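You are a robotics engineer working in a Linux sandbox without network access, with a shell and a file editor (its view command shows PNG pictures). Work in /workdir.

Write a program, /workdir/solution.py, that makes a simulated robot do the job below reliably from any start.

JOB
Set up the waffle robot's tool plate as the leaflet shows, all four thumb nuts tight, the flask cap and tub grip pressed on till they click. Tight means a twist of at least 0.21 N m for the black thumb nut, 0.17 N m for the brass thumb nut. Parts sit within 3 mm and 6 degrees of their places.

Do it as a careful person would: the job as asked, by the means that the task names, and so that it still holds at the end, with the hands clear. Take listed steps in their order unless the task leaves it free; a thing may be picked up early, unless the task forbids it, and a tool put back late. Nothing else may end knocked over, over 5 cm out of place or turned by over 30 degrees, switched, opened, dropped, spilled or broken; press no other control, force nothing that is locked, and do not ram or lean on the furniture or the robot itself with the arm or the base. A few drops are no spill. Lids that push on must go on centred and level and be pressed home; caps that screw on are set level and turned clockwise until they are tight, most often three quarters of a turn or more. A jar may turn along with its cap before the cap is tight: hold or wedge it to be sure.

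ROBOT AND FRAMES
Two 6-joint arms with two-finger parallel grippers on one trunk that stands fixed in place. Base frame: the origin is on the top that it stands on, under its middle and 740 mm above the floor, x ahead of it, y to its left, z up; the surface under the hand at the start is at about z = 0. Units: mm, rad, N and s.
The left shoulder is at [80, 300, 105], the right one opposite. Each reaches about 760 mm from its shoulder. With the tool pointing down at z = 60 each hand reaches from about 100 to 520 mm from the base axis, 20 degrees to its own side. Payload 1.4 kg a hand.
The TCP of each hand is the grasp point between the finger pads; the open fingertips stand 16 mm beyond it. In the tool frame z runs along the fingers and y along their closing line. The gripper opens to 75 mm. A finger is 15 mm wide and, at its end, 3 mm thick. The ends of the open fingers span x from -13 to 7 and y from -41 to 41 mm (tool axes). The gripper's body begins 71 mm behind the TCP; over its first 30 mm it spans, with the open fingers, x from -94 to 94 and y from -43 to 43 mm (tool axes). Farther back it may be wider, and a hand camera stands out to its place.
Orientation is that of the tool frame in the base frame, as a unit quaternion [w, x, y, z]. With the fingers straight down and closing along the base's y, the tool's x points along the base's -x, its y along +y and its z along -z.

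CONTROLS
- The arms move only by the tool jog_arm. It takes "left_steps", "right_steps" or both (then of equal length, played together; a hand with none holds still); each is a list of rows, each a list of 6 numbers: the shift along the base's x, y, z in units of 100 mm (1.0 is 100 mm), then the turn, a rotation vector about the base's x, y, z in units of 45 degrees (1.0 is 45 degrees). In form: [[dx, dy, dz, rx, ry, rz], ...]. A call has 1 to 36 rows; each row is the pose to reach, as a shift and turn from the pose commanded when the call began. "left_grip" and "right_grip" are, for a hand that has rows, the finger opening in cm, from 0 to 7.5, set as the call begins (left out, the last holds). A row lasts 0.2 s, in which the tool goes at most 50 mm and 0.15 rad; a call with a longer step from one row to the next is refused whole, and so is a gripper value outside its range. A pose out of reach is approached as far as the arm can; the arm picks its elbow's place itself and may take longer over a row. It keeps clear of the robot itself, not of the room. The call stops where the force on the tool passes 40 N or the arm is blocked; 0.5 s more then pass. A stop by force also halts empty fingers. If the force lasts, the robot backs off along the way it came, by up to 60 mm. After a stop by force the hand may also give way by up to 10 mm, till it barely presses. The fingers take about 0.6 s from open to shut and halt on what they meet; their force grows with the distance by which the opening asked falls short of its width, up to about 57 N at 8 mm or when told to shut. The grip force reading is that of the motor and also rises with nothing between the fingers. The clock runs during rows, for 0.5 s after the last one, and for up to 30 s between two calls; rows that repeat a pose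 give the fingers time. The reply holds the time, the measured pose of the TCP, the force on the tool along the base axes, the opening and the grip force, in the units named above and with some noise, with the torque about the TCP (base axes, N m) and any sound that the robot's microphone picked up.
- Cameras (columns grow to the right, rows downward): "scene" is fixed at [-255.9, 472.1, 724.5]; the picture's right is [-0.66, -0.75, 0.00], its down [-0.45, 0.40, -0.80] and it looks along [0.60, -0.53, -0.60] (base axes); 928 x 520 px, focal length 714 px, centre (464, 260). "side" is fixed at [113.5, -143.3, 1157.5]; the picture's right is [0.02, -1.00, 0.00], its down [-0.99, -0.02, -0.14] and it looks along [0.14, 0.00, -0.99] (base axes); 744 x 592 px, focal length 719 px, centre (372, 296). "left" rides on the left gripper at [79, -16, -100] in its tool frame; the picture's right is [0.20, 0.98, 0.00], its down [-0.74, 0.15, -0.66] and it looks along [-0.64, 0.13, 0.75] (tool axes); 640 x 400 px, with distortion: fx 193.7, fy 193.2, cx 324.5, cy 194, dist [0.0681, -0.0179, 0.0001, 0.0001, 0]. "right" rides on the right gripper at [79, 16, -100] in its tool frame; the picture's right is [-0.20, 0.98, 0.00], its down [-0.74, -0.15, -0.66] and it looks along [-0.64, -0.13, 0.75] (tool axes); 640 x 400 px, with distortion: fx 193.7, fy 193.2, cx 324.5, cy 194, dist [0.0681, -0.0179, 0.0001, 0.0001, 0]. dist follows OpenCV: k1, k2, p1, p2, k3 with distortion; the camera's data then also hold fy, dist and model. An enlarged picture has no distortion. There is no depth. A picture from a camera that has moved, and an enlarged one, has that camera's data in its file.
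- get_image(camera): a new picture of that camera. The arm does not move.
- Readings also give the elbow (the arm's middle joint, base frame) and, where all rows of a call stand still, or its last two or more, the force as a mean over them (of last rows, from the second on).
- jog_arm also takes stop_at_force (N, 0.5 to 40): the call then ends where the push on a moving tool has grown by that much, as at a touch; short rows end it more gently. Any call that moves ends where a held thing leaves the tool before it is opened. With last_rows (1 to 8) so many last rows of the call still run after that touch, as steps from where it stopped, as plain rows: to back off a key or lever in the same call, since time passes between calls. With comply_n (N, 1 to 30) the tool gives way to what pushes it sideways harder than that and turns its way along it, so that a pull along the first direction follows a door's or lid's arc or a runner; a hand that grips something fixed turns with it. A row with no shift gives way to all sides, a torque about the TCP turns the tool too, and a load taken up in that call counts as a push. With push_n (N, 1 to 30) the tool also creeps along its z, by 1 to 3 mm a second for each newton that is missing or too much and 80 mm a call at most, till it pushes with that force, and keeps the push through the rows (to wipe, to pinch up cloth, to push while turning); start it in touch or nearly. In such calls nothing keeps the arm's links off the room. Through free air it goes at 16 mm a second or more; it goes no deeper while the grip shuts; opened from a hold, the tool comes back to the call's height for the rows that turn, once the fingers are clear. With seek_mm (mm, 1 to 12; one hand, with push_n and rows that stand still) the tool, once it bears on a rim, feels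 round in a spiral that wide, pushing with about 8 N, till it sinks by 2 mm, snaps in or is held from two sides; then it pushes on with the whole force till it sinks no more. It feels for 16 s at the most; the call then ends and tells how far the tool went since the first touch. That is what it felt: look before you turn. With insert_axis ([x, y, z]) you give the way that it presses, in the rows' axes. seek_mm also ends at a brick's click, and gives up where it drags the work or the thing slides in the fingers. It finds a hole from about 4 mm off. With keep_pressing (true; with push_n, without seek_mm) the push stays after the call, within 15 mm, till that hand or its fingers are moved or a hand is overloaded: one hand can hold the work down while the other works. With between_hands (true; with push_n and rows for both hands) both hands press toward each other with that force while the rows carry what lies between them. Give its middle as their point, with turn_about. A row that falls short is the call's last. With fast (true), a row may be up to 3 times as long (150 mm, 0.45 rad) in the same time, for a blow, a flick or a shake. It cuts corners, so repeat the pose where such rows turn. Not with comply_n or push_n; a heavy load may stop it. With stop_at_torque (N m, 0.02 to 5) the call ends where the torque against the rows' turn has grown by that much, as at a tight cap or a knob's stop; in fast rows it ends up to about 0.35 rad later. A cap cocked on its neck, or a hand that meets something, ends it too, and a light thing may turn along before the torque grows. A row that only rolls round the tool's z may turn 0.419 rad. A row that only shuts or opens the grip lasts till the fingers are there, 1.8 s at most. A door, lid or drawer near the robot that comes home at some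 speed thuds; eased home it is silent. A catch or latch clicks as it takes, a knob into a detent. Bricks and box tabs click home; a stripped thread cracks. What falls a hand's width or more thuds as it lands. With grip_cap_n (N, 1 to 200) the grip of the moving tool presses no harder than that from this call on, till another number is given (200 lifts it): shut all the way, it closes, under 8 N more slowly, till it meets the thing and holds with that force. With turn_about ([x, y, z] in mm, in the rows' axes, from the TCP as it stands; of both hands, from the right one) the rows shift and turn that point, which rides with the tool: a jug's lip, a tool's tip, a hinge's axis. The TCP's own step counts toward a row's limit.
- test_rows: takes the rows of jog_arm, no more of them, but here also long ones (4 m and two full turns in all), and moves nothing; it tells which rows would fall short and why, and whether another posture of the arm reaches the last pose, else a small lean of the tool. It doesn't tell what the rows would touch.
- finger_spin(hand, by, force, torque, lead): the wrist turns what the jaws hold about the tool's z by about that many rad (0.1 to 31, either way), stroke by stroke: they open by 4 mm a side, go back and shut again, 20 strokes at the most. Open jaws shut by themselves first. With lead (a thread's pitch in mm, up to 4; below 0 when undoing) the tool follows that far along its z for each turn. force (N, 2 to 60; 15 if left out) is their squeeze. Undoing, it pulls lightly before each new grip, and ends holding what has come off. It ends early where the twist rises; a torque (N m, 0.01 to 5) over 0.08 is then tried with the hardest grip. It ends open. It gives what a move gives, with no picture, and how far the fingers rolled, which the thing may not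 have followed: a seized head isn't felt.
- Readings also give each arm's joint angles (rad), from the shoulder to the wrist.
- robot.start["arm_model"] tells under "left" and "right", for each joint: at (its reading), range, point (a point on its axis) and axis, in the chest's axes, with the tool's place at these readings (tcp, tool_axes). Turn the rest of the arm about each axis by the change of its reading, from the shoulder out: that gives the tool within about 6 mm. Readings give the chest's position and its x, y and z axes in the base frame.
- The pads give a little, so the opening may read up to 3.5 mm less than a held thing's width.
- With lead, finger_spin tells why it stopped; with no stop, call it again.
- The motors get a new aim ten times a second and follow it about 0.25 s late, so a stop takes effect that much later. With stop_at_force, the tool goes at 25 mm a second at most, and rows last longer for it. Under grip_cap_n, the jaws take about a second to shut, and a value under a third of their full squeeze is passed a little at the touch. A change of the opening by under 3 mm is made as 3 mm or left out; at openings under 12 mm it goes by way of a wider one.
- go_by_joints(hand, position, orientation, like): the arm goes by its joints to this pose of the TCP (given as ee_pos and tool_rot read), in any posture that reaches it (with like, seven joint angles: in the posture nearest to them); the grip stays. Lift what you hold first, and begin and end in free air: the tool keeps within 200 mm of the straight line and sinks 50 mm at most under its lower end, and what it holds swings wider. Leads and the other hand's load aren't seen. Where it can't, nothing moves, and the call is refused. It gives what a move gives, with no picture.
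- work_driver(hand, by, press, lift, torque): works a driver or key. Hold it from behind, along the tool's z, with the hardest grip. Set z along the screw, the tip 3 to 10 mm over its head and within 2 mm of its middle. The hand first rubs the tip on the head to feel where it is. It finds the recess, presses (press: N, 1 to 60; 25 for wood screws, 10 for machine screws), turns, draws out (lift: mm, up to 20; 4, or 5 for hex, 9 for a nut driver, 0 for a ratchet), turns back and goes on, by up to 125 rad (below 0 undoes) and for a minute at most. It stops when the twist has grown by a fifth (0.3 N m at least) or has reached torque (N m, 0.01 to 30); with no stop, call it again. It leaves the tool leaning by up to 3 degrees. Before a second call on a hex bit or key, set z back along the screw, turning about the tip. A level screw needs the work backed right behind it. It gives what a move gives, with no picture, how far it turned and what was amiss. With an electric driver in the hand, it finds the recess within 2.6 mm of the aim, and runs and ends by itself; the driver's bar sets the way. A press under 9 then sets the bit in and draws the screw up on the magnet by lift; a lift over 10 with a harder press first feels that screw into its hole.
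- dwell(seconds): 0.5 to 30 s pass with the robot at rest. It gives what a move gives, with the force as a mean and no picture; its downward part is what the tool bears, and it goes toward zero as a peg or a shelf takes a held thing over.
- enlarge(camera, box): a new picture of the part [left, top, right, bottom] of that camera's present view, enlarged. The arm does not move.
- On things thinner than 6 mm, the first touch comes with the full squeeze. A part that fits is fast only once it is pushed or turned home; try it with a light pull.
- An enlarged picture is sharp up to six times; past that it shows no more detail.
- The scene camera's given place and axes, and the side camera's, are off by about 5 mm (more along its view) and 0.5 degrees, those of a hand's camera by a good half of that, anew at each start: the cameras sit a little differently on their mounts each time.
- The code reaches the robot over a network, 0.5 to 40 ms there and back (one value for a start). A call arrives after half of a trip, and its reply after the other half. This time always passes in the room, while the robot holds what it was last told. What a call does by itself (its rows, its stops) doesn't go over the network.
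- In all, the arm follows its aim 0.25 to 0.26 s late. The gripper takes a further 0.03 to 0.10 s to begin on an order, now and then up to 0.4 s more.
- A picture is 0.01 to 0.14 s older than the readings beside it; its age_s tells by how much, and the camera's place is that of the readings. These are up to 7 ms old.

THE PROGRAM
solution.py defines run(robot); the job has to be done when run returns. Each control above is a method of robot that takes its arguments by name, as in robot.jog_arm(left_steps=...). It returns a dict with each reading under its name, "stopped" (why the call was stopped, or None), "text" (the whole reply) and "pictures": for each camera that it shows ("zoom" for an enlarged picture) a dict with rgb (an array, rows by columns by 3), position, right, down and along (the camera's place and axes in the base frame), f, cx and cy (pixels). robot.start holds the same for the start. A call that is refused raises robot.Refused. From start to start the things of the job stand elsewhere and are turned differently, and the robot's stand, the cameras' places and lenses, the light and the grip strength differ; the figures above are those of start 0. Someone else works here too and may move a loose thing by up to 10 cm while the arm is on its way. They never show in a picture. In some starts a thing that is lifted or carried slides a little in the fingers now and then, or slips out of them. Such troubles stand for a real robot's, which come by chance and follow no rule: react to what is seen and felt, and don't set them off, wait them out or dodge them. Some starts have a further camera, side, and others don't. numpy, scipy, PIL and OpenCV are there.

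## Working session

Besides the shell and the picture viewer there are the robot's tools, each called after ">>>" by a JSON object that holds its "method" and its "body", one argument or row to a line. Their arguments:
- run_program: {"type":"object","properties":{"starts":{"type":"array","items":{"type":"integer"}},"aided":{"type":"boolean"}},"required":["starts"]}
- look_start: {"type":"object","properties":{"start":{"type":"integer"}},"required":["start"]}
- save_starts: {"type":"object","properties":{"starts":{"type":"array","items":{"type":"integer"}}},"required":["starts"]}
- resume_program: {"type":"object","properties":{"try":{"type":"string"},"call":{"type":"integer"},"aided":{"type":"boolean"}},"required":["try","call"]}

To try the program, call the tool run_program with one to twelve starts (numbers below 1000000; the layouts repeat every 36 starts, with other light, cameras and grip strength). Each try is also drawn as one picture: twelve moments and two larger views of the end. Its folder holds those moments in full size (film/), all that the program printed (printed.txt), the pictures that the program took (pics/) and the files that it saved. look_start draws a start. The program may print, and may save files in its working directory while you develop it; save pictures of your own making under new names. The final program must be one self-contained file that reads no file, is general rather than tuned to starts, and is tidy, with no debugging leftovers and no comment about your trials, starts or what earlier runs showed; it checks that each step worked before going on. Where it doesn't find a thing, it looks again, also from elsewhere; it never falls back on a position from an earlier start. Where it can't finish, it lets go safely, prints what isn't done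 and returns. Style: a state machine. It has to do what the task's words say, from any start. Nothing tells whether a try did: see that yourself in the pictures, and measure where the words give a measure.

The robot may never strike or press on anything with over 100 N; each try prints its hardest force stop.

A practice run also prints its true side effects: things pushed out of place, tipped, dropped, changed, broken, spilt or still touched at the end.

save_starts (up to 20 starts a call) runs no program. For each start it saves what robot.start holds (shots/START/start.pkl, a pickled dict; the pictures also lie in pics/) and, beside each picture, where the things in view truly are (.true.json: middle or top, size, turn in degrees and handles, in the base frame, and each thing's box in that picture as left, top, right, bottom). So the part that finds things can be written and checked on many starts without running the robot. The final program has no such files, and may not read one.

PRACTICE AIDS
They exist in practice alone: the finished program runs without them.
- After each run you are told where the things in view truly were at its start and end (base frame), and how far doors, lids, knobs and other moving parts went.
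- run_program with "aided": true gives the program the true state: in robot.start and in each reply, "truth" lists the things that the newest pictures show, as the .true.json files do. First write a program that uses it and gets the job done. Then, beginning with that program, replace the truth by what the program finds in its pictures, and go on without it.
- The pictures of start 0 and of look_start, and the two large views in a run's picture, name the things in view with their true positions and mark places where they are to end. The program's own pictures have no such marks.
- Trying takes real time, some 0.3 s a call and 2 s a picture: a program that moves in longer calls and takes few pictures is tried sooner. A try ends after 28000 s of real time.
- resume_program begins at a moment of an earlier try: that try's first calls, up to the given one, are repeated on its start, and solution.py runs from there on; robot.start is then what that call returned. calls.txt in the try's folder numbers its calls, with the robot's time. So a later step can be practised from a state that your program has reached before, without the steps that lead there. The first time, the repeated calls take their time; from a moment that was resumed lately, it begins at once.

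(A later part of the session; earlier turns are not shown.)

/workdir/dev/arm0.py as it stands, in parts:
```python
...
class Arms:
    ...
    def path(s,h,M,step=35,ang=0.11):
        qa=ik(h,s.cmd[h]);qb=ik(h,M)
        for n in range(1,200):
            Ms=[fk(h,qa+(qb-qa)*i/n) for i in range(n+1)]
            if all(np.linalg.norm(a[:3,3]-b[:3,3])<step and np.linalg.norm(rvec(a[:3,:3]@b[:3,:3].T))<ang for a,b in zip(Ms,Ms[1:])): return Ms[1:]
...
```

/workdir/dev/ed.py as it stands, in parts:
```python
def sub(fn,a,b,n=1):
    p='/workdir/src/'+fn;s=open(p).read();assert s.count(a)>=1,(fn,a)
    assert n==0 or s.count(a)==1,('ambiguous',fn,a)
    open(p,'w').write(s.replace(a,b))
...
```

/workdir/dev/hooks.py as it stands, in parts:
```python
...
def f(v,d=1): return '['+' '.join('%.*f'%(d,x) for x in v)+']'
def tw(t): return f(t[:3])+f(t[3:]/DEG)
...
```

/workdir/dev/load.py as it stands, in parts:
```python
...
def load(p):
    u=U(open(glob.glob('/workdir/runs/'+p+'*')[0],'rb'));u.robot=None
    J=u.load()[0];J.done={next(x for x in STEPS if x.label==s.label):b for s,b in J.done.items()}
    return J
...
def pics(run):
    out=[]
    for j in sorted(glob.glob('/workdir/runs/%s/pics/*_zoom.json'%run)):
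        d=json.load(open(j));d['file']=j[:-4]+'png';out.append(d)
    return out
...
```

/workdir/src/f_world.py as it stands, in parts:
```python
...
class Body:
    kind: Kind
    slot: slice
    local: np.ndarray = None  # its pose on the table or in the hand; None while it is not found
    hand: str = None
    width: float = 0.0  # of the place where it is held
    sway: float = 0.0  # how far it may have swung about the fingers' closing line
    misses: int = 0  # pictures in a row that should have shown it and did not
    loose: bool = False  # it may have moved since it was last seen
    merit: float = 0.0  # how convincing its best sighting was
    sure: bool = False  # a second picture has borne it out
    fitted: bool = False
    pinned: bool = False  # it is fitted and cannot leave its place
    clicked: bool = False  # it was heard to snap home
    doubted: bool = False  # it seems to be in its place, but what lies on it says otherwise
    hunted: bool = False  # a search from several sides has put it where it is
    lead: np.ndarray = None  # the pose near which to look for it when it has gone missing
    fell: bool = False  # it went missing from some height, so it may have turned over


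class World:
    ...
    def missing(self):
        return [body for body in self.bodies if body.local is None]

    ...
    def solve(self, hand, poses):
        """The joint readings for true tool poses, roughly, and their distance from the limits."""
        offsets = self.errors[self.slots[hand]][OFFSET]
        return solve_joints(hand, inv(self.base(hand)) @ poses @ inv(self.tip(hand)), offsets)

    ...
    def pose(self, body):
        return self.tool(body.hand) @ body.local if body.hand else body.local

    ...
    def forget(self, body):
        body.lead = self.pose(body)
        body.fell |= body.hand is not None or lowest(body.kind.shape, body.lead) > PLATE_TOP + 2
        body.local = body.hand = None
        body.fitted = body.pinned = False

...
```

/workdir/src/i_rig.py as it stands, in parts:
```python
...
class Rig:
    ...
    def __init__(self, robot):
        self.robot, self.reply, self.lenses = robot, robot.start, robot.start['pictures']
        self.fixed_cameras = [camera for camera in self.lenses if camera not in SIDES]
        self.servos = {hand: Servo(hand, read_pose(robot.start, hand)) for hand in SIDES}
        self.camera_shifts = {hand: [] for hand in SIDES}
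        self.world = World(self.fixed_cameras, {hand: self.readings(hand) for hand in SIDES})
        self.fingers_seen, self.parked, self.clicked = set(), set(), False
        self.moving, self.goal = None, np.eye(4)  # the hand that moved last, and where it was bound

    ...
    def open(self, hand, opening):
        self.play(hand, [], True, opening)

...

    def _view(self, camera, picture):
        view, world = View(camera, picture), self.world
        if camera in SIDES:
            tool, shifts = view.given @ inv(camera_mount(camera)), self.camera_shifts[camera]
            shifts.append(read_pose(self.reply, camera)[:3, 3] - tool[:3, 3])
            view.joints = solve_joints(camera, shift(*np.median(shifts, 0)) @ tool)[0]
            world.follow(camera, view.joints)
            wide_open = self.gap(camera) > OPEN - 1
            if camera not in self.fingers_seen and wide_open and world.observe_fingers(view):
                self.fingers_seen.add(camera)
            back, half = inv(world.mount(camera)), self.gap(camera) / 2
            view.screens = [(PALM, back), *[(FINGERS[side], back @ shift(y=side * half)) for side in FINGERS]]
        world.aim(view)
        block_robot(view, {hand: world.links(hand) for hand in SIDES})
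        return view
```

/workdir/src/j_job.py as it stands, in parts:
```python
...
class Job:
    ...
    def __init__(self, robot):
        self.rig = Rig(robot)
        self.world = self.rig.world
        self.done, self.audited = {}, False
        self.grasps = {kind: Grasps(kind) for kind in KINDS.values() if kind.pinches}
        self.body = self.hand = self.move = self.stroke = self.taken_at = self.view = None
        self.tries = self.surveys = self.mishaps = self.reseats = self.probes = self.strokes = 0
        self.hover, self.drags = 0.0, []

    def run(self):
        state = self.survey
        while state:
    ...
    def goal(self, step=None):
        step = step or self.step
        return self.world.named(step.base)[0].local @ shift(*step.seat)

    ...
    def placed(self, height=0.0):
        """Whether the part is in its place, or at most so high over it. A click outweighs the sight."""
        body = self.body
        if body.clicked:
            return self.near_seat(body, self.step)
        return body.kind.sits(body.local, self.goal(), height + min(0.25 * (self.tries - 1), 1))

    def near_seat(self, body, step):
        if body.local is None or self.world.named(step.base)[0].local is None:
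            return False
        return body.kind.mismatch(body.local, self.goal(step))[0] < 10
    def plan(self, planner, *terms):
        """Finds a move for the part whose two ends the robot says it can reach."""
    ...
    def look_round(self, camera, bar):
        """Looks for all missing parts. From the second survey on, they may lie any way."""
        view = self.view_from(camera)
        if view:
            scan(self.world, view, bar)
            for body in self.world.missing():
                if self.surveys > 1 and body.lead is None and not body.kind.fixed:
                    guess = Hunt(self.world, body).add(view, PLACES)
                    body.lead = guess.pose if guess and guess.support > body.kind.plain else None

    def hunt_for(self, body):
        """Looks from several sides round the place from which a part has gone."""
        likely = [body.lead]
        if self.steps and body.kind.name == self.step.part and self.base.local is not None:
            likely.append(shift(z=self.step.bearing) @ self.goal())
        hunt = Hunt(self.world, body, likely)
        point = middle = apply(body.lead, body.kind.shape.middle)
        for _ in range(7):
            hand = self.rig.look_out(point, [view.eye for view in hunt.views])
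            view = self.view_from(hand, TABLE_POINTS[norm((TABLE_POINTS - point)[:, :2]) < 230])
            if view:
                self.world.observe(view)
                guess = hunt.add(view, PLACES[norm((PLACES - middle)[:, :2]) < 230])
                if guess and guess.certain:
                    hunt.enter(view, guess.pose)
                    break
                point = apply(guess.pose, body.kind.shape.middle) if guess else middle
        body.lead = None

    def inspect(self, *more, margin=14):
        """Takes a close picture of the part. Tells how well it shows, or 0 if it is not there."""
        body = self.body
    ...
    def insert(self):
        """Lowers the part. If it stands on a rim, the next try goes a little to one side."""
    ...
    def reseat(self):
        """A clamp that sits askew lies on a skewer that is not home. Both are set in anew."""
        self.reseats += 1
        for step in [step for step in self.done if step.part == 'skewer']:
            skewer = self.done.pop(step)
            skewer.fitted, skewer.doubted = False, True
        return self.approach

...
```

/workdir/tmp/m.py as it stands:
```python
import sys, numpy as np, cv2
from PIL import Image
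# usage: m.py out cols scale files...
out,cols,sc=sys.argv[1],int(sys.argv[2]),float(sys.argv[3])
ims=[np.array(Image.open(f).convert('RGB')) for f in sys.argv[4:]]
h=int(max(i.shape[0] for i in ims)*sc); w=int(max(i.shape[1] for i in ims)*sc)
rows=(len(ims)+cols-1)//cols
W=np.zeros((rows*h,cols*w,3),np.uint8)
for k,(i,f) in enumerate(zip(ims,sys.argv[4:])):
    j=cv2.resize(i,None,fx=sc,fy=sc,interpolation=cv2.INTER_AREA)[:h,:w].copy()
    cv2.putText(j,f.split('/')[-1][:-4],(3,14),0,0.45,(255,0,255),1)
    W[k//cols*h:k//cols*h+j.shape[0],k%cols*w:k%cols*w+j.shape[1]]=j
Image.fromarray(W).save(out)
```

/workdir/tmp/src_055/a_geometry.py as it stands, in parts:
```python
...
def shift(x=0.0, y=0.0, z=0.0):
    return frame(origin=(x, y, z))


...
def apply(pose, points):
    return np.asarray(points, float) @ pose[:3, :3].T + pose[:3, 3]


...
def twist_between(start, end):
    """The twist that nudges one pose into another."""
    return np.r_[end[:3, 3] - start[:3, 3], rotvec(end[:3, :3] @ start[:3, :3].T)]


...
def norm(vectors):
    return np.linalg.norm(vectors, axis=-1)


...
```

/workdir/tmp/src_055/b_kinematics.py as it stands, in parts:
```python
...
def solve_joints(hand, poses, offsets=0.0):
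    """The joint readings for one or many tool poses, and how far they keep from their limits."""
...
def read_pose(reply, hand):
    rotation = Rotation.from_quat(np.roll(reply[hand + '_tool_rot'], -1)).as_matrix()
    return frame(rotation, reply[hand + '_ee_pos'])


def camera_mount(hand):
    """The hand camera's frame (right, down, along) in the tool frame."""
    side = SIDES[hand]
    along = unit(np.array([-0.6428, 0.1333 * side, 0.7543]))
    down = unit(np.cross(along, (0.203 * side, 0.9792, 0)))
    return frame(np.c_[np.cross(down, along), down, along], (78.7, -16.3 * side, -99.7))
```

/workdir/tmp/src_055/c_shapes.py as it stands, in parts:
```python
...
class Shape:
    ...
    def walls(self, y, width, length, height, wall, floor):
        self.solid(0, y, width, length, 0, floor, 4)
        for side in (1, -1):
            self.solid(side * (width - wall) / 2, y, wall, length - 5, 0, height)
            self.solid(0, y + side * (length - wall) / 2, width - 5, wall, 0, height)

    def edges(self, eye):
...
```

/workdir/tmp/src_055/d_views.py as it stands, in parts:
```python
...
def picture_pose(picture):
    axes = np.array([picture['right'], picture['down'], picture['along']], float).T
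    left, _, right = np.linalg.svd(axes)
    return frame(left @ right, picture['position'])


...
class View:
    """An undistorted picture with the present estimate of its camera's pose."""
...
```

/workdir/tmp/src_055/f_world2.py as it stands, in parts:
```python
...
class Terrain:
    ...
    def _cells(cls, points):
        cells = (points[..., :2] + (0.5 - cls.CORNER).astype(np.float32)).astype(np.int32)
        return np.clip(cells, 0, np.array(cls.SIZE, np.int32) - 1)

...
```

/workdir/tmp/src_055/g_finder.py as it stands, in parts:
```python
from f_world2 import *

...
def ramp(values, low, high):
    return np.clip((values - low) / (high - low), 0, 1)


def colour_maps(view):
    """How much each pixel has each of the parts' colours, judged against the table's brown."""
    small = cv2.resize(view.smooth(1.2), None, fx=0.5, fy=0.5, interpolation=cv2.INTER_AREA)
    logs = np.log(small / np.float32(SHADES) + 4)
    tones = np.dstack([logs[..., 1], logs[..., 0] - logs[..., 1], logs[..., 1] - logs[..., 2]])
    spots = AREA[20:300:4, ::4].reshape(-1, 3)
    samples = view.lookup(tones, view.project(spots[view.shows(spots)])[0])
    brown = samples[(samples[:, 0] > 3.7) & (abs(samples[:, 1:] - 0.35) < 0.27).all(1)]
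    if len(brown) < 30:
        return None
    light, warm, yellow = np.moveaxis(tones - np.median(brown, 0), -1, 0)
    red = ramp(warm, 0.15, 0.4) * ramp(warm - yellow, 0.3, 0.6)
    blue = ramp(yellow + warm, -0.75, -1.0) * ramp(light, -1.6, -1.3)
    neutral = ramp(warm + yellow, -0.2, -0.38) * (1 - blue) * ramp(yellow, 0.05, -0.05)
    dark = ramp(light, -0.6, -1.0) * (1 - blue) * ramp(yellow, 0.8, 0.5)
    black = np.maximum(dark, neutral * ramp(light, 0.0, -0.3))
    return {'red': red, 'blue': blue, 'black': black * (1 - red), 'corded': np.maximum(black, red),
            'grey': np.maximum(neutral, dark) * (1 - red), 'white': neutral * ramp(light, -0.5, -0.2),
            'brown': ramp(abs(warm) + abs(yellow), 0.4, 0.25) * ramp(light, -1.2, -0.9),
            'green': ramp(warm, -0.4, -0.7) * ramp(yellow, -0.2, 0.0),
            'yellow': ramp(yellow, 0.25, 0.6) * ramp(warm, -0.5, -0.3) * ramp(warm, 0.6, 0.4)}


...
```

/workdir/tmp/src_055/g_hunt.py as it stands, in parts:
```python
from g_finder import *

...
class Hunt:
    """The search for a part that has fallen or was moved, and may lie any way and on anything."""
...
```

```bash
cd /workdir; cat > tmp/mnt.py <<'EOF'
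import sys;sys.path.insert(0,'/workdir/dev')
from load import *
for d in sorted(glob.glob('/workdir/runs/05[4578]_*')):
    ps=sorted(glob.glob(d+'/s*_choose.pkl'))
    if not ps: continue
    try: J=load(ps[-1][len('/workdir/runs/'):])
    except Exception as e: print(d,e);continue
    o=[]
    for h in SIDES:
        s=np.array(J.rig.camera_shifts[h]);pic=J.rig.lenses[h]
        o.append('%s n%d med%s sd%s'%(h[0],len(s),f(np.median(s,0),1),f(s.std(0),1)))
    print(d[-12:],' | '.join(o))
EOF
python3 tmp/mnt.py; cat runs/058_start91/pics/000_left.json runs/058_start91/pics/000_right.json; echo; cat runs/058_start84/pics/000_left.json; ls shots | tr '\n' ' '
```

```text
/054_start72 l n67 med[-1.3 0.5 -0.0] sd[0.2 0.2 0.2] | r n144 med[0.4 -0.4 0.1] sd[0.1 0.2 0.2]
/054_start73 l n171 med[-1.2 0.3 0.0] sd[0.2 0.2 0.2] | r n38 med[0.5 -0.0 0.2] sd[0.2 0.2 0.2]
/054_start75 l n116 med[0.8 1.2 0.1] sd[0.2 0.2 0.1] | r n131 med[-0.4 -0.3 0.1] sd[0.2 0.2 0.2]
/054_start76 l n22 med[1.5 0.1 0.2] sd[0.2 0.2 0.3] | r n194 med[-0.4 -0.1 0.1] sd[0.2 0.2 0.3]
/054_start77 l n72 med[0.5 1.4 0.1] sd[0.2 0.2 0.2] | r n130 med[-0.2 -0.5 0.2] sd[0.3 0.2 0.3]
/054_start78 l n144 med[1.2 0.7 0.1] sd[0.2 0.2 0.2] | r n61 med[-0.4 -0.1 0.2] sd[0.2 0.2 0.2]
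/054_start79 l n202 med[1.1 0.8 0.1] sd[0.2 0.2 0.3] | r n18 med[-0.5 -0.1 0.2] sd[0.2 0.2 0.2]
/054_start80 l n51 med[1.0 -0.5 0.0] sd[0.2 0.2 0.3] | r n176 med[-0.3 0.3 0.0] sd[0.2 0.2 0.2]
/054_start81 l n77 med[-1.1 -0.0 0.1] sd[0.2 0.2 0.2] | r n141 med[0.5 -0.2 0.0] sd[0.2 0.2 0.3]
/054_start82 l n95 med[1.0 -1.1 0.0] sd[0.2 0.2 0.2] | r n110 med[-0.2 0.2 0.0] sd[0.2 0.2 0.2]
/054_start83 l n64 med[1.3 0.8 0.2] sd[0.2 0.2 0.3] | r n184 med[-0.3 -0.2 0.1] sd[0.2 0.2 0.2]
/055_start74 l n45 med[-0.7 1.1 0.0] sd[0.2 0.2 0.1] | r n173 med[0.2 -0.5 0.1] sd[0.2 0.2 0.2]
/055_start76 l n23 med[1.5 0.1 0.2] sd[0.1 0.2 0.1] | r n195 med[-0.4 -0.1 0.2] sd[0.2 0.2 0.2]
/055_start84 l n75 med[1.2 -0.5 -0.0] sd[0.2 0.2 0.2] | r n168 med[-0.3 0.4 0.1] sd[0.2 0.2 0.2]
/055_start85 l n179 med[0.9 1.2 0.1] sd[0.2 0.2 0.2] | r n9 med[-0.4 -0.2 0.2] sd[0.2 0.2 0.2]
/055_start86 l n92 med[-1.3 0.4 0.1] sd[0.2 0.2 0.2] | r n103 med[0.5 -0.1 0.1] sd[0.2 0.2 0.2]
/055_start87 l n52 med[0.4 1.3 0.0] sd[0.1 0.2 0.2] | r n148 med[-0.3 -0.4 0.1] sd[0.2 0.2 0.2]
/055_start88 l n52 med[-0.9 0.6 -0.0] sd[0.2 0.2 0.2] | r n157 med[0.3 -0.3 0.0] sd[0.2 0.2 0.2]
/055_start89 l n26 med[-0.8 0.6 -0.0] sd[0.1 0.2 0.2] | r n184 med[0.3 -0.2 -0.0] sd[0.2 0.2 0.2]
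/055_start90 l n102 med[0.6 0.8 -0.0] sd[0.2 0.2 0.2] | r n53 med[-0.3 -0.5 0.1] sd[0.2 0.2 0.2]
/055_start91 l n354 med[0.4 -0.5 1.3] sd[1.3 1.1 0.4] | r n76 med[0.1 0.3 -0.0] sd[0.2 0.2 0.2]
057_start108 l n3 med[1.0 -0.2 -0.2] sd[0.1 0.3 0.1] | r n3 med[0.0 0.2 -0.1] sd[0.1 0.2 0.1]
057_start110 l n5 med[-0.2 -1.0 0.0] sd[0.2 0.2 0.1] | r n4 med[0.1 0.3 -0.0] sd[0.2 0.2 0.2]
057_start111 l n4 med[1.2 -0.7 -0.1] sd[0.2 0.1 0.3] | r n3 med[-0.3 0.2 0.1] sd[0.1 0.3 0.2]
057_start113 l n3 med[-0.7 -0.5 -0.1] sd[0.1 0.2 0.2] | r n3 med[0.7 -0.1 -0.0] sd[0.2 0.3 0.1]
057_start115 l n3 med[-1.2 0.2 0.0] sd[0.1 0.3 0.0] | r n3 med[0.8 0.2 0.2] sd[0.1 0.2 0.1]
057_start117 l n4 med[0.9 -1.6 0.7] sd[0.2 0.5 0.3] | r n3 med[-0.2 0.3 0.1] sd[0.0 0.2 0.1]
057_start119 l n4 med[-1.3 -0.2 0.1] sd[0.1 0.2 0.1] | r n3 med[0.4 -0.3 0.0] sd[0.2 0.2 0.1]
057_start121 l n5 med[-0.3 -1.3 0.2] sd[0.1 0.1 0.1] | r n4 med[0.5 0.3 0.2] sd[0.1 0.3 0.1]
057_start123 l n4 med[0.7 1.0 -0.1] sd[0.1 0.2 0.1] | r n3 med[-0.5 -0.8 0.2] sd[0.2 0.2 0.1]
057_start127 l n8 med[0.9 -0.3 0.1] sd[0.2 0.1 0.1] | r n4 med[-0.3 0.1 0.1] sd[0.2 0.2 0.2]
058_start144 l n59 med[1.1 0.2 0.0] sd[0.1 0.2 0.2] | r n135 med[-0.5 -0.1 0.1] sd[0.2 0.2 0.2]
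058_start147 l n77 med[0.4 -0.9 -0.1] sd[0.2 0.1 0.2] | r n145 med[-0.1 0.2 -0.1] sd[0.2 0.2 0.2]
058_start149 l n119 med[-0.8 1.1 0.1] sd[0.2 0.2 0.2] | r n166 med[0.4 -0.4 0.1] sd[0.2 0.2 0.2]
058_start151 l n182 med[0.0 -1.5 0.1] sd[0.2 0.2 0.2] | r n17 med[0.1 0.6 0.2] sd[0.2 0.2 0.2]
058_start153 l n49 med[-1.0 -0.9 0.2] sd[0.1 0.2 0.1] | r n69 med[0.5 0.3 0.1] sd[0.2 0.2 0.2]
058_start155 l n53 med[0.7 -0.8 -0.1] sd[0.1 0.2 0.2] | r n146 med[-0.3 0.2 -0.0] sd[0.2 0.2 0.2]
/058_start84 l n72 med[1.1 -0.4 0.0] sd[0.2 0.2 0.2] | r n140 med[-0.3 0.4 0.1] sd[0.2 0.2 0.2]
/058_start85 l n181 med[0.9 1.2 0.1] sd[0.2 0.2 0.2] | r n21 med[-0.3 -0.2 0.2] sd[0.1 0.2 0.2]
/058_start90 l n115 med[0.6 0.8 -0.0] sd[0.2 0.2 0.2] | r n100 med[-0.3 -0.6 0.1] sd[0.2 0.2 0.2]
/058_start91 l n495 med[0.7 -1.4 1.4] sd[0.9 1.3 0.3] | r n25 med[0.1 0.3 0.0] sd[0.2 0.2 0.2]
{"position": [316.8, 281.5, 230.4], "right": [-0.2062, 0.9785, -0.004], "down": [0.7415, 0.1589, 0.6519], "along": [0.6385, 0.1313, -0.7584], "f": 193.7, "cx": 324.5, "cy": 194.0, "fy": 193.2, "dist": [0.0681, -0.0179, 0.0001, 0.0001, 0], "model": "radial", "age_s": 0.016}{"position": [320.1, -281.2, 230.0], "right": [0.2109, 0.9775, 0.0075], "down": [0.7313, -0.1629, 0.6624], "along": [0.6487, -0.1343, -0.7491], "f": 193.7, "cx": 324.5, "cy": 194.0, "fy": 193.2, "dist": [0.0681, -0.0179, 0.0001, 0.0001, 0], "model": "radial", "age_s": 0.025}
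{"position": [319.4, 281.7, 214.3], "right": [-0.2075, 0.9782, -0.0082], "down": [0.7322, 0.1609, 0.6618], "along": [0.6488, 0.1313, -0.7496], "f": 193.7, "cx": 324.5, "cy": 194.0, "fy": 193.2, "dist": [0.0681, -0.0179, 0.0001, 0.0001, 0], "model": "radial", "age_s": 0.129}0 1 10 11 12 13 14 15 16 17 18 19 2 3 4 5 6 7 8 9 
```

```bash
cd /workdir; cat > tmp/mnt2.py <<'EOF'
import sys;sys.path.insert(0,'/workdir/dev')
from load import *
for run in ('058_start91','058_start84','054_start81'):
    P=pics(run)
    for p in sorted(glob.glob('/workdir/runs/%s/s*_choose.pkl'%run))[1:14]:
        J=load(p[len('/workdir/runs/'):]);h=J.hand
        if h!='left' and run!='058_start91': continue
        T=read_pose(J.rig.reply,h);c=T@camera_mount(h)
        d=min(P,key=lambda d:norm(np.array(d['position'])-c[:3,3]));C=picture_pose(d)
        print(run,h,'base',tw(twist_between(c,C)),'tool',f(T[:3,:3].T@twist_between(c,C)[:3]),f(T[:3,:3].T@twist_between(c,C)[3:]/DEG,2),'yaw',round(np.arctan2(T[1,0],T[0,0])/DEG))
EOF
python3 tmp/mnt2.py; cat tmp/p0.txt; ls -la tmp/paint*.pkl
```

```text
058_start91 right base [-0.3 -0.4 0.2][0.0 -0.0 0.0] tool [0.5 0.1 -0.2] [0.02 -0.04 -0.04] yaw -110
058_start91 left base [-2.0 0.8 -1.5][0.0 -0.0 0.0] tool [2.0 0.6 1.6] [-0.04 -0.02 -0.05] yaw 176
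058_start91 left base [-2.0 0.9 -1.4][0.0 -0.0 -0.0] tool [2.0 0.6 1.5] [-0.05 -0.04 0.00] yaw 177
058_start91 left base [-1.8 0.7 -1.6][-0.0 -0.0 0.1] tool [1.7 0.5 1.8] [0.01 -0.01 -0.12] yaw 176
058_start91 left base [-1.4 1.6 -1.5][0.0 0.0 0.1] tool [2.0 0.5 1.6] [-0.01 0.03 -0.10] yaw 147
058_start91 left base [-0.8 -0.6 -1.5][0.0 0.0 0.1] tool [1.0 0.1 1.5] [-0.06 0.01 -0.08] yaw -133
058_start91 left base [-1.8 1.0 -1.2][0.0 0.0 -0.0] tool [1.8 0.8 1.4] [-0.01 0.02 0.05] yaw 177
058_start91 left base [0.1 -0.5 -1.5][0.0 -0.1 0.1] tool [0.6 -0.2 1.4] [0.06 -0.02 -0.06] yaw -93
058_start91 left base [-1.6 0.4 -1.3][-0.0 -0.0 -0.0] tool [1.5 0.6 1.5] [0.03 0.00 0.01] yaw -169
058_start91 left base [0.9 -0.5 -1.3][0.1 -0.1 0.0] tool [0.9 -0.7 1.2] [0.09 -0.06 -0.02] yaw -68
058_start91 left base [1.6 0.4 -1.8][0.1 0.0 -0.0] tool [1.3 -1.2 1.6] [0.06 -0.09 0.01] yaw -30
058_start91 left base [-1.9 0.8 -1.1][-0.0 -0.0 0.1] tool [1.9 0.6 1.3] [0.02 -0.02 -0.06] yaw 176
058_start91 left base [-1.8 0.7 -1.2][0.0 0.0 -0.0] tool [1.7 0.6 1.4] [-0.04 0.03 0.01] yaw 176
058_start84 left base [-1.1 0.6 -0.3][-0.0 -0.0 0.1] tool [1.1 0.7 0.0] [0.02 -0.04 -0.09] yaw -178
058_start84 left base [-1.0 0.6 -0.2][-0.0 0.1 0.0] tool [-1.0 -0.6 0.1] [-0.03 -0.06 -0.03] yaw 0
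058_start84 left base [-0.7 0.8 0.2][-0.1 0.1 0.1] tool [0.3 1.0 -0.3] [0.09 0.11 -0.06] yaw -154
058_start84 left base [-1.0 0.7 0.2][0.0 -0.0 -0.0] tool [0.5 -1.0 -0.5] [-0.02 0.01 0.02] yaw 89
058_start84 left base [-1.1 0.4 -0.2][-0.1 -0.0 -0.0] tool [-1.1 -0.4 -0.3] [-0.09 0.00 0.01] yaw 2
058_start84 left base [-0.9 0.3 0.0][-0.0 0.0 0.1] tool [-0.9 -0.3 -0.3] [-0.02 -0.02 -0.09] yaw 1
058_start84 left base [-0.9 0.3 -0.0][-0.1 0.1 -0.1] tool [-0.1 -1.0 -0.1] [0.01 -0.10 0.07] yaw 63
054_start81 left base [1.1 0.2 0.1][0.0 0.1 -0.1] tool [-1.1 0.2 0.1] [-0.03 0.08 0.11] yaw -180
054_start81 left base [0.9 -0.0 -0.2][0.0 0.1 -0.1] tool [-0.9 -0.0 0.1] [-0.05 0.08 0.12] yaw 179
054_start81 left base [1.0 0.1 -0.0][0.1 0.0 -0.1] tool [-1.0 -0.4 0.0] [-0.11 -0.01 0.11] yaw -149
054_start81 left base [1.1 0.0 0.1][-0.0 0.0 -0.1] tool [-1.1 0.0 -0.1] [0.02 0.00 0.07] yaw 180
054_start81 left base [1.2 -0.2 -0.2][-0.0 0.0 -0.0] tool [-0.8 0.9 -0.3] [0.01 -0.02 0.02] yaw 125
054_start81 left base [1.2 0.1 -0.0][0.1 0.0 -0.1] tool [-0.1 -1.2 0.1] [-0.11 -0.10 0.07] yaw -91
054_start74 no state
-rw-r--r-- 1 agent agent 3790405 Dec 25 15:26 tmp/paint0.pkl
```

```bash
cd /workdir; cat > tmp/paint2.py <<'EOF'
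import sys;sys.path.insert(0,'/workdir/dev')
from load import *
import collections
D=sum((pickle.load(open(p,'rb')) for p in glob.glob('/workdir/tmp/paint?.pkl')),[])
def maps(t,new=False):
    light,warm,yellow=t.T
    red = ramp(warm, 0.15, 0.4) * ramp(warm - yellow, 0.3, 0.6)
    blue = ramp(yellow + warm, -0.75, -1.0) * ramp(light, -1.6, -1.3)
    neutral = ramp(warm + yellow, -0.2, -0.38) * (1 - blue) * ramp(yellow, 0.05, -0.05)
    dark = ramp(light, -0.6, -1.0) * (1 - blue) * ramp(yellow, 0.8, 0.5)
    black = np.maximum(dark, neutral * ramp(light, 0.0, -0.3))
    return {'red': red, 'blue': blue, 'black': black * (1 - red), 'corded': np.maximum(black, red),
            'grey': np.maximum(neutral, dark) * (1 - red), 'white': neutral * ramp(light, -0.5, -0.2),
            'green': ramp(warm, -0.4, -0.7) * ramp(yellow, -0.2, 0.0),
            'yellow': (ramp(yellow+0.7*np.maximum(light,0), 0.2, 0.45) if new else ramp(yellow, 0.25, 0.6)) * ramp(warm, -0.5, -0.3) * ramp(warm, 0.6, 0.4)}
for new in (0,1):
  for name,k in KINDS.items():
    if new and k.colour!='yellow': continue
    R=collections.defaultdict(list)
    for run,i,cam,n,t in D:
        if n==name: R[run].append(maps(t,new)[k.colour].mean())
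    if not R: continue
    allv=np.concatenate(list(R.values()));best=sorted((max(v),r[-8:]) for r,v in R.items())
    print('%-7s n%4d  q5 %.2f q20 %.2f  worst runs'%(name,len(allv),*np.percentile(allv,[5,20])),' '.join('%s %.2f'%(r,b) for b,r in best[:3]))
  T=np.vstack([t for run,i,cam,n,t in D if n=='table']);print('table',{c:round(float((m>0.5).mean()),4) for c,m in maps(T,new).items()})
for name in('cap','brass','nut','dock','brush'):
    T=np.array([np.median(t,0) for run,i,cam,n,t in D if n==name]);print(name,[f(np.percentile(T,q,0),2) for q in (0,2,50,98,100)])
T=np.vstack([t for run,i,cam,n,t in D if n=='table']);T=T[(abs(T[:,1])<0.15)&(T[:,0]>-0.5)];print('table',[f(np.percentile(T,q,0),2) for q in (0.1,2,50,98,99.9)],f(np.percentile(T[:,2]+0.7*np.maximum(T[:,0],0),[90,98,99,99.5,99.9]),2))
EOF
sleep 45; ls tmp/paint?.pkl; python3 tmp/paint2.py
```

```text
tmp/paint0.pkl
tmp/paint1.pkl
stand   n 127  q5 1.00 q20 1.00  worst runs _start72 1.00 _start73 1.00 _start74 1.00
cradle  n  97  q5 1.00 q20 1.00  worst runs _start72 1.00 _start73 1.00 _start74 1.00
holder  n 140  q5 0.85 q20 1.00  worst runs _start73 1.00 _start72 1.00 _start74 1.00
dock    n 114  q5 0.90 q20 1.00  worst runs _start82 0.75 _start90 0.90 _start90 0.90
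nut     n 531  q5 0.74 q20 0.98  worst runs start123 0.99 _start72 1.00 _start73 1.00
body    n 128  q5 0.98 q20 1.00  worst runs _start72 1.00 _start73 1.00 _start74 1.00
skewer  n 289  q5 1.00 q20 1.00  worst runs _start72 1.00 _start73 1.00 _start74 1.00
clamp   n 121  q5 1.00 q20 1.00  worst runs _start72 1.00 _start73 1.00 _start74 1.00
brass   n 132  q5 1.00 q20 1.00  worst runs _start86 0.92 _start72 1.00 _start73 1.00
tub     n  58  q5 0.61 q20 0.76  worst runs _start83 0.51 start119 0.52 start155 0.52
flask   n  95  q5 0.82 q20 0.95  worst runs _start83 0.72 start119 0.91 _start78 0.94
grip    n 143  q5 1.00 q20 1.00  worst runs _start72 1.00 _start73 1.00 _start74 1.00
cap     n 167  q5 0.91 q20 1.00  worst runs _start86 0.65 _start72 1.00 _start73 1.00
brush   n 124  q5 1.00 q20 1.00  worst runs _start72 1.00 _start73 1.00 _start74 1.00
pull    n 139  q5 0.73 q20 0.96  worst runs _start73 0.86 _start91 0.91 _start91 0.92
table {'red': 0.0002, 'blue': 0.001, 'black': 0.0555, 'corded': 0.0557, 'grey': 0.1389, 'white': 0.0926, 'green': 0.0, 'yellow': 0.0015}
brass   n 132  q5 1.00 q20 1.00  worst runs _start72 1.00 _start73 1.00 _start74 1.00
cap     n 167  q5 1.00 q20 1.00  worst runs _start72 1.00 _start73 1.00 _start74 1.00
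table {'red': 0.0002, 'blue': 0.001, 'black': 0.0555, 'corded': 0.0557, 'grey': 0.1389, 'white': 0.0926, 'green': 0.0, 'yellow': 0.0041}
cap ['[0.39 -0.25 0.32]', '[0.42 -0.20 0.47]', '[0.55 -0.05 1.74]', '[0.70 -0.03 2.57]', '[0.75 -0.02 2.83]']
brass ['[-0.42 -0.07 0.23]', '[-0.20 -0.05 0.57]', '[0.03 -0.00 1.80]', '[0.59 0.04 2.25]', '[0.69 0.05 2.28]']
nut ['[-2.56 -0.74 -0.73]', '[-2.14 -0.52 -0.67]', '[-1.56 -0.31 -0.41]', '[-0.51 -0.15 -0.22]', '[-0.31 -0.04 -0.15]']
dock ['[-2.80 -0.61 -0.81]', '[-2.65 -0.55 -0.76]', '[-1.17 -0.26 -0.35]', '[-0.53 -0.15 -0.23]', '[-0.44 -0.13 -0.22]']
brush ['[0.10 -2.04 0.09]', '[0.12 -1.99 0.25]', '[0.29 -1.61 0.38]', '[0.43 -1.04 0.44]', '[0.50 -0.72 0.45]']
table ['[-0.48 -0.13 -0.21]', '[-0.31 -0.06 -0.13]', '[0.00 0.00 0.00]', '[0.25 0.05 0.14]', '[0.43 0.09 0.28]'] [0.09 0.15 0.19 0.23 0.30]
```

```bash
cd /workdir; cat src/a_geometry.py | sed -n 1,90p; cat > tmp/bp.py <<'EOF'
import sys;sys.path.insert(0,'/workdir/dev')
from load import *
run='058_start153';J=load(run+'/s0410_choose');w=J.world
for d in pics(run):
    n=int(os.path.basename(d['file']).split('_')[0])
    if norm(np.array(d['position'][:2])-(90,180))<150: print(os.path.basename(d['file']),d['position'],d['along'],d['f'])
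EOF
python3 tmp/bp.py
```

```text
"""Sets up the waffle robot's tool plate as its leaflet shows.

The parts are found by fitting edge models to the cameras' pictures. One Kalman filter holds
their poses together with the errors of both arms and of all cameras, and every picture refines
it. A planner picks grasps and stopovers, and a state machine takes the parts through the
leaflet's steps, checking each one. Lengths are in mm and angles in rad.
"""
import copy
import itertools
from dataclasses import dataclass
from functools import cached_property

import cv2
import numpy as np
from scipy.spatial import ConvexHull
from scipy.spatial.transform import Rotation

# ---------------------------------------------------------------------------------- geometry

DEG = np.pi / 180
X, Y, Z = np.eye(3)


def rot(vector):
    """The rotation matrix of a rotation vector."""
    return cv2.Rodrigues(np.array(vector, float))[0]


def rotvec(matrix):
    """The rotation vector of a rotation matrix or of a pose."""
    return Rotation.from_matrix(matrix[..., :3, :3]).as_rotvec()


def frame(rotation=np.eye(3), origin=(0, 0, 0)):
    pose = np.eye(4)
    pose[:3, :3], pose[:3, 3] = rotation, origin
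    return pose


def shift(x=0.0, y=0.0, z=0.0):
    return frame(origin=(x, y, z))


def turn(axis, angle):
    return frame(rot(axis * angle))


def inv(pose):
    rotation = pose[:3, :3].T
    return frame(rotation, -rotation @ pose[:3, 3])


def apply(pose, points):
    return np.asarray(points, float) @ pose[:3, :3].T + pose[:3, 3]


def nudged(pose, twist):
    """The pose shifted by twist[:3] and turned about its own origin by twist[3:]."""
    return frame(rot(twist[3:]) @ pose[:3, :3], pose[:3, 3] + twist[:3])


def twist_between(start, end):
    """The twist that nudges one pose into another."""
    return np.r_[end[:3, 3] - start[:3, 3], rotvec(end[:3, :3] @ start[:3, :3].T)]


def lever(offset):
    """Takes a twist about one point to the same motion about the point at this offset."""
    x, y, z = offset
    matrix = np.eye(6)
    matrix[:3, 3:] = [[0, z, -y], [-z, 0, x], [y, -x, 0]]
    return matrix


def both(rotation):
    """Turns both halves of a twist into other axes."""
    return np.kron(np.eye(2), rotation[:3, :3])


def norm(vectors):
    return np.linalg.norm(vectors, axis=-1)


def unit(vectors):
    return vectors / (norm(vectors)[..., None] + 1e-12)


def grid(*axes):
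    """All combinations of the values on the axes, one in each row."""
    return np.stack(np.meshgrid(*axes, indexing='ij'), -1).reshape(-1, len(axes)).astype(float)
134_zoom.png [133.1, 45.4, 218.3] [0.5865, 0.2868, -0.7575] 368.5
137_zoom.png [131.2, 44.9, 151.9] [0.5809, 0.2773, -0.7652] 544.0
139_zoom.png [133.4, 44.2, 130.4] [0.5765, 0.2837, -0.7662] 501.8
144_zoom.png [133.9, 43.4, 125.3] [0.5799, 0.2843, -0.7635] 487.4
426_zoom.png [72.6, 226.3, 241.0] [0.3032, -0.3181, -0.8982] 486.7
428_zoom.png [85.4, 192.8, 184.8] [0.1945, -0.0491, -0.9797] 687.6
430_zoom.png [86.9, 192.8, 165.5] [0.1939, -0.0479, -0.9798] 592.1
444_zoom.png [-1.9, 163.0, 321.4] [0.3568, 0.0094, -0.9341] 483.0
445_zoom.png [-1.9, 163.0, 321.4] [0.3568, 0.0093, -0.9341] 482.7
446_zoom.png [-1.9, 163.0, 321.3] [0.3568, 0.0092, -0.9341] 483.8
447_zoom.png [-1.9, 163.0, 321.3] [0.3568, 0.0092, -0.9341] 483.6
503_zoom.png [-1.7, 163.2, 323.8] [0.3465, 0.0138, -0.938] 483.3
504_zoom.png [-1.7, 163.2, 323.8] [0.3465, 0.0138, -0.938] 482.4
505_zoom.png [-1.7, 163.2, 323.8] [0.3465, 0.0138, -0.938] 483.6
506_zoom.png [-1.7, 163.2, 323.8] [0.3465, 0.0138, -0.938] 483.0
518_zoom.png [3.4, 163.7, 322.2] [0.3487, 0.0013, -0.9373] 483.3
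519_zoom.png [3.4, 163.7, 322.2] [0.3487, 0.0013, -0.9373] 482.7
520_zoom.png [3.4, 163.7, 322.2] [0.3487, 0.0013, -0.9373] 483.3
521_zoom.png [3.4, 163.7, 322.3] [0.3486, 0.0014, -0.9373] 482.7
533_zoom.png [0.1, 163.4, 319.5] [0.3495, 0.0067, -0.937] 483.6
534_zoom.png [0.1, 163.4, 319.5] [0.3495, 0.0066, -0.937] 482.7
535_zoom.png [0.1, 163.4, 319.4] [0.3495, 0.0066, -0.937] 483.6
536_zoom.png [0.1, 163.4, 319.4] [0.3495, 0.0066, -0.937] 482.7
547_zoom.png [2.1, 163.8, 322.9] [0.3498, 0.0088, -0.9368] 483.3
548_zoom.png [2.1, 163.8, 323.0] [0.3498, 0.0088, -0.9368] 482.4
549_zoom.png [2.1, 163.8, 323.0] [0.3498, 0.0089, -0.9368] 483.8
550_zoom.png [2.1, 163.8, 323.0] [0.3498, 0.009, -0.9368] 483.0
```

```bash
cd /workdir; python3 tmp/m.py tmp/a.png 2 1.0 runs/058_start153/pics/426_zoom.png runs/058_start153/pics/430_zoom.png runs/058_start153/pics/45[0-9]_zoom.png; ls runs/058_start153/pics/45*png
```

```text
runs/058_start153/pics/452_right.png
runs/058_start153/pics/453_zoom.png
runs/058_start153/pics/454_zoom.png
```

View /workdir/tmp/a.png

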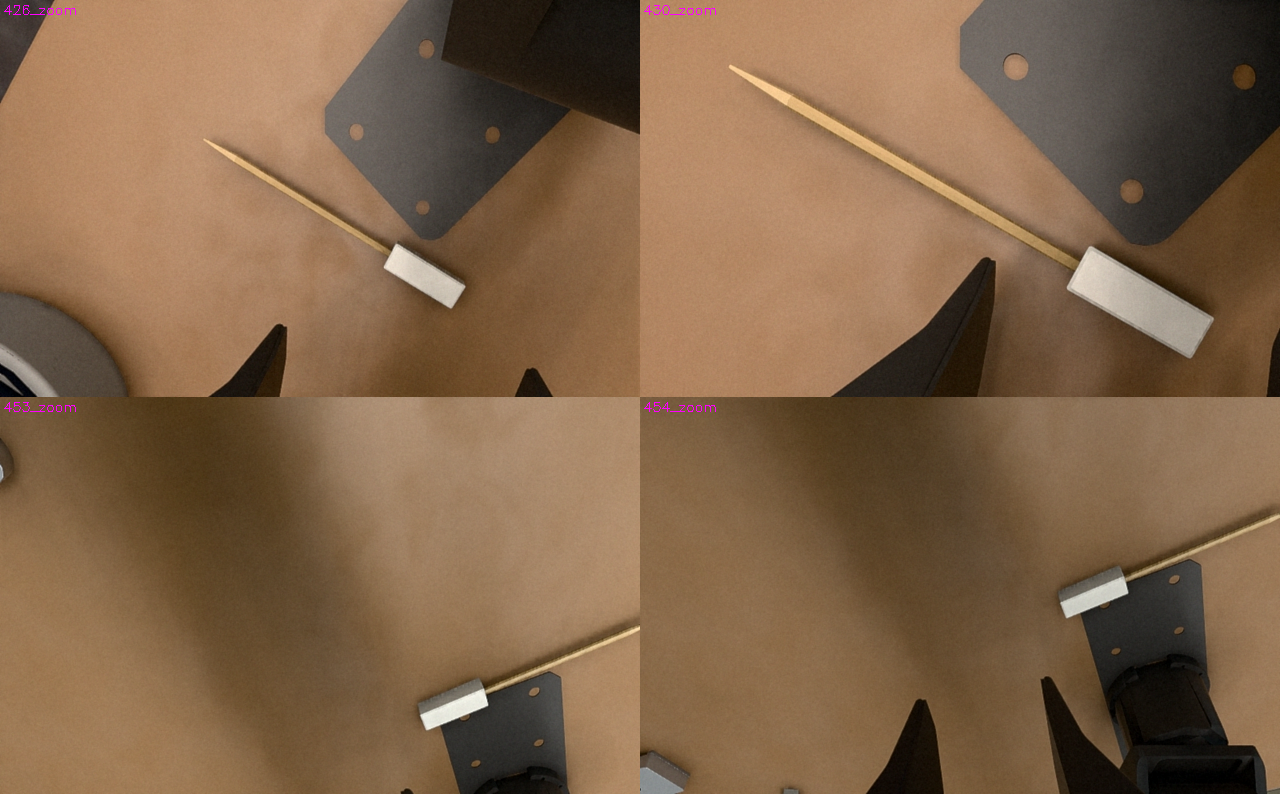

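```bash
cd /workdir; cat dev/ed.py; cp -r src tmp/src_058; cat > tmp/e64.py <<'EOF'
import sys;sys.path.insert(0,'/workdir/dev')
from ed import *
sub('g_finder',"""            'yellow': ramp(yellow, 0.25, 0.6) * ramp(warm, -0.5, -0.3) * ramp(warm, 0.6, 0.4)}""",
"""            'yellow': ramp(yellow + 0.7 * light.clip(0), 0.22, 0.45) * ramp(abs(warm - 0.05), 0.55, 0.35)}""")
sub('f_world2',"""            for side in (1, -1):
                (x0, y0), (x1, y1) = self._cells(np.array([(15, 300 * side - 105), (105, 300 * side + 105)]))
                np.maximum(heights[x0:x1, y0:y1], 14, out=heights[x0:x1, y0:y1])
""","")
sub('i_rig',"""        self.camera_shifts = {hand: [] for hand in SIDES}
""","""        self.shift_sums = {hand: 0.02 * np.eye(6, 7) for hand in SIDES}
""")
sub('i_rig',"""    def _view(self, camera, picture):
        view, world = View(camera, picture), self.world
        if camera in SIDES:
            tool, shifts = view.given @ inv(camera_mount(camera)), self.camera_shifts[camera]
            shifts.append(read_pose(self.reply, camera)[:3, 3] - tool[:3, 3])
            view.joints = solve_joints(camera, shift(*np.median(shifts, 0)) @ tool)[0]
""","""    def _readings_at(self, view):
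        \"\"\"The joint readings at a picture, from its camera's place less a shift that is learnt.

        One part of that shift is fixed to the base and one to the tool.
        \"\"\"
        tool, sums = view.given @ inv(camera_mount(view.camera)), self.shift_sums[view.camera]
        terms = np.c_[np.eye(3), tool[:3, :3]]
        sums += terms.T @ np.c_[terms, (read_pose(self.reply, view.camera) - tool)[:3, 3]]
        return solve_joints(view.camera, shift(*terms @ np.linalg.solve(sums[:, :6], sums[:, 6])) @ tool)[0]

    def _view(self, camera, picture):
        view, world = View(camera, picture), self.world
        if camera in SIDES:
            view.joints = self._readings_at(view)
""")
# leads
sub('f_world',"""    fell: bool = False  # it went""","""    clue: float = 0.0  # how much speaks for that pose, if it is a guess from a survey
    fell: bool = False  # it went""")
sub('j_job',"""            for body in self.world.missing():
                if self.surveys > 1 and body.lead is None and not body.kind.fixed:
                    guess = Hunt(self.world, body).add(view, PLACES)
                    body.lead = guess.pose if guess and guess.support > body.kind.plain else None
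""","""            for body in self.world.missing():
                if self.surveys > 1 and not body.kind.fixed and (body.lead is None or body.clue):
                    guess = Hunt(self.world, body).add(view, self.places)
                    if guess and guess.support > body.kind.plain and guess.evidence > body.clue:
                        body.lead, body.clue = guess.pose, guess.evidence
""")
sub('j_job',"""                point = apply(guess.pose, body.kind.shape.middle) if guess else middle
        body.lead = None
""","""                point = apply(guess.pose, body.kind.shape.middle) if guess else middle
        if body.clue and body.local is None:
            self.places = self.places[norm((self.places - middle)[:, :2]) > 60]
        body.lead, body.clue = None, 0.0
""")
sub('j_job',"""        self.hover, self.drags = 0.0, []

""","""        self.hover, self.drags = 0.0, []
        self.places = PLACES  # all but those where a guess has come to nothing

""")
sub('f_world',"""        body.lead = self.pose(body)
""","""        body.lead, body.clue = self.pose(body), 0.0
""")
# clamp
sub('j_job',"""        body = self.body
        if not self.placed():
            return self.choose
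        if body.kind.name == 'clamp' and body.local[:3, 2] @ self.goal()[:3, 2] < np.cos(1.8 * DEG):
            if self.reseats < 2 and self.plan(plan_aside):
                return self.reseat
""","""        body = self.body
        if body.kind.name == 'clamp' and self.placed(2) and self.reseats < 3:
            askew = body.local[:3, 2] @ self.goal()[:3, 2] < np.cos(1.8 * DEG)
            if (askew or (body.local - self.goal())[2, 3] > 1) and self.plan(plan_aside):
                return self.reseat
        if not self.placed():
            return self.choose
""")
sub('j_job',"A clamp that sits askew lies on","A clamp that sits askew or high lies on")
EOF
python3 tmp/e64.py; grep -n "skew" src/*.py | grep -v -i skewer; grep -n "body.lead\|\.lead\b" src/*.py | grep -v step.lead
```

```text
def sub(fn,a,b,n=1):
    p='/workdir/src/'+fn;s=open(p).read();assert s.count(a)>=1,(fn,a)
    assert n==0 or s.count(a)==1,('ambiguous',fn,a)
    open(p,'w').write(s.replace(a,b))
def between(fn,a,b,new):
    p='/workdir/src/'+fn;s=open(p).read();i=s.index(a);j=s.index(b,i) if b else len(s)
    open(p,'w').write(s[:i]+new+s[j:])
src/h_planner.py:14:    skew: float  # by how much the fingers meet it askew
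src/h_planner.py:20:def skewed(tools, centres, skew):
src/h_planner.py:22:    turned = turn(Z, skew) @ tools
src/h_planner.py:23:    turned[..., 3:] += centres - turn(Z, skew) @ centres
src/h_planner.py:63:    def rate(self, world, terrain, poses, rise, openings, spare=1.5 * DEG, skew=0.0):
src/h_planner.py:67:        tools = skewed(poses[at] @ self.tools[grasp], poses[at] @ self.centres[grasp, :, None], skew)
src/h_planner.py:117:    skew: float
src/h_planner.py:122:    """The ways to take a body squarely, or else with little room, or else askew."""
src/h_planner.py:130:    for skew in np.array([10, -10, 20, -20, 30, -30, 40, -40]) * DEG:
src/h_planner.py:131:        openings = approach_opening(grasps.widths, 14 + 50 * abs(skew))
src/h_planner.py:132:        costs = grasps.rate(world, around, twins, 5, openings, 0.5 * DEG, skew)
src/h_planner.py:135:                costs = np.maximum(costs, grasps.rate(world, terrain, twins, 5, closing, 0.5 * DEG, skew))
src/h_planner.py:138:    return Picks(costs, skew, openings)
src/h_planner.py:155:                grasps.kind.symmetries[twin], picks.skew, picks.openings[grasp], targets[target],
src/h_planner.py:171:    if picks.skew or (picks.costs.min(0) + ends.min(0)).min() > ideal + REGRASP_COST:
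src/h_planner.py:184:        if picks.skew:
src/j_job.py:69:        return shift(*lean) @ skewed(pose @ move.grasp, pose @ move.centre[:, None], move.skew)
src/j_job.py:301:        if not move.width - 4.5 < rig.gap(hand) < move.width + 2 + 30 * abs(move.skew):
src/j_job.py:309:        doubt = np.r_[0.4, 0.3, 0.3, np.array([0.6, 1, 0.6]) * DEG + abs(move.skew) / 2]
src/f_world.py:207:        body.lead = self.pose(body)
src/f_world.py:208:        body.fell |= body.hand is not None or lowest(body.kind.shape, body.lead) > PLATE_TOP + 2
src/g_hunt.py:90:        overturned = self.body.lead is not None and not kind.same_side_up(pose, self.body.lead)
src/i_rig.py:114:        commands = spaced(servo.command, servo.lead(start, rows), options.get('fast'))
src/j_job.py:145:                if self.surveys > 1 and body.lead is None and not body.kind.fixed:
src/j_job.py:147:                    body.lead = guess.pose if guess and guess.support > body.kind.plain else None
src/j_job.py:151:        likely = [body.lead]
src/j_job.py:155:        point = middle = apply(body.lead, body.kind.shape.middle)
src/j_job.py:166:        body.lead = None
src/j_job.py:205:            if body.lead is not None:
src/j_job.py:215:        if any(body.lead is not None for body in world.missing()):Traceback (most recent call last):
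  File "/workdir/tmp/e64.py", line 3, in <module>
    sub('g_finder',"""            'yellow': ramp(yellow, 0.25, 0.6) * ramp(warm, -0.5, -0.3) * ramp(warm, 0.6, 0.4)}""",
    ~~~^^^^^^^^^^^^^^^^^^^^^^^^^^^^^^^^^^^^^^^^^^^^^^^^^^^^^^^^^^^^^^^^^^^^^^^^^^^^^^^^^^^^^^^^^^^^^^^^^^^^^^^^^^^^^^^^^
    """            'yellow': ramp(yellow + 0.7 * light.clip(0), 0.22, 0.45) * ramp(abs(warm - 0.05), 0.55, 0.35)}""")
    ^^^^^^^^^^^^^^^^^^^^^^^^^^^^^^^^^^^^^^^^^^^^^^^^^^^^^^^^^^^^^^^^^^^^^^^^^^^^^^^^^^^^^^^^^^^^^^^^^^^^^^^^^^^^^^^^^
  File "/workdir/dev/ed.py", line 2, in sub
    p='/workdir/src/'+fn;s=open(p).read();assert s.count(a)>=1,(fn,a)
                           ~~~~^^^
FileNotFoundError: [Errno 2] No such file or directory: '/workdir/src/g_finder'
```

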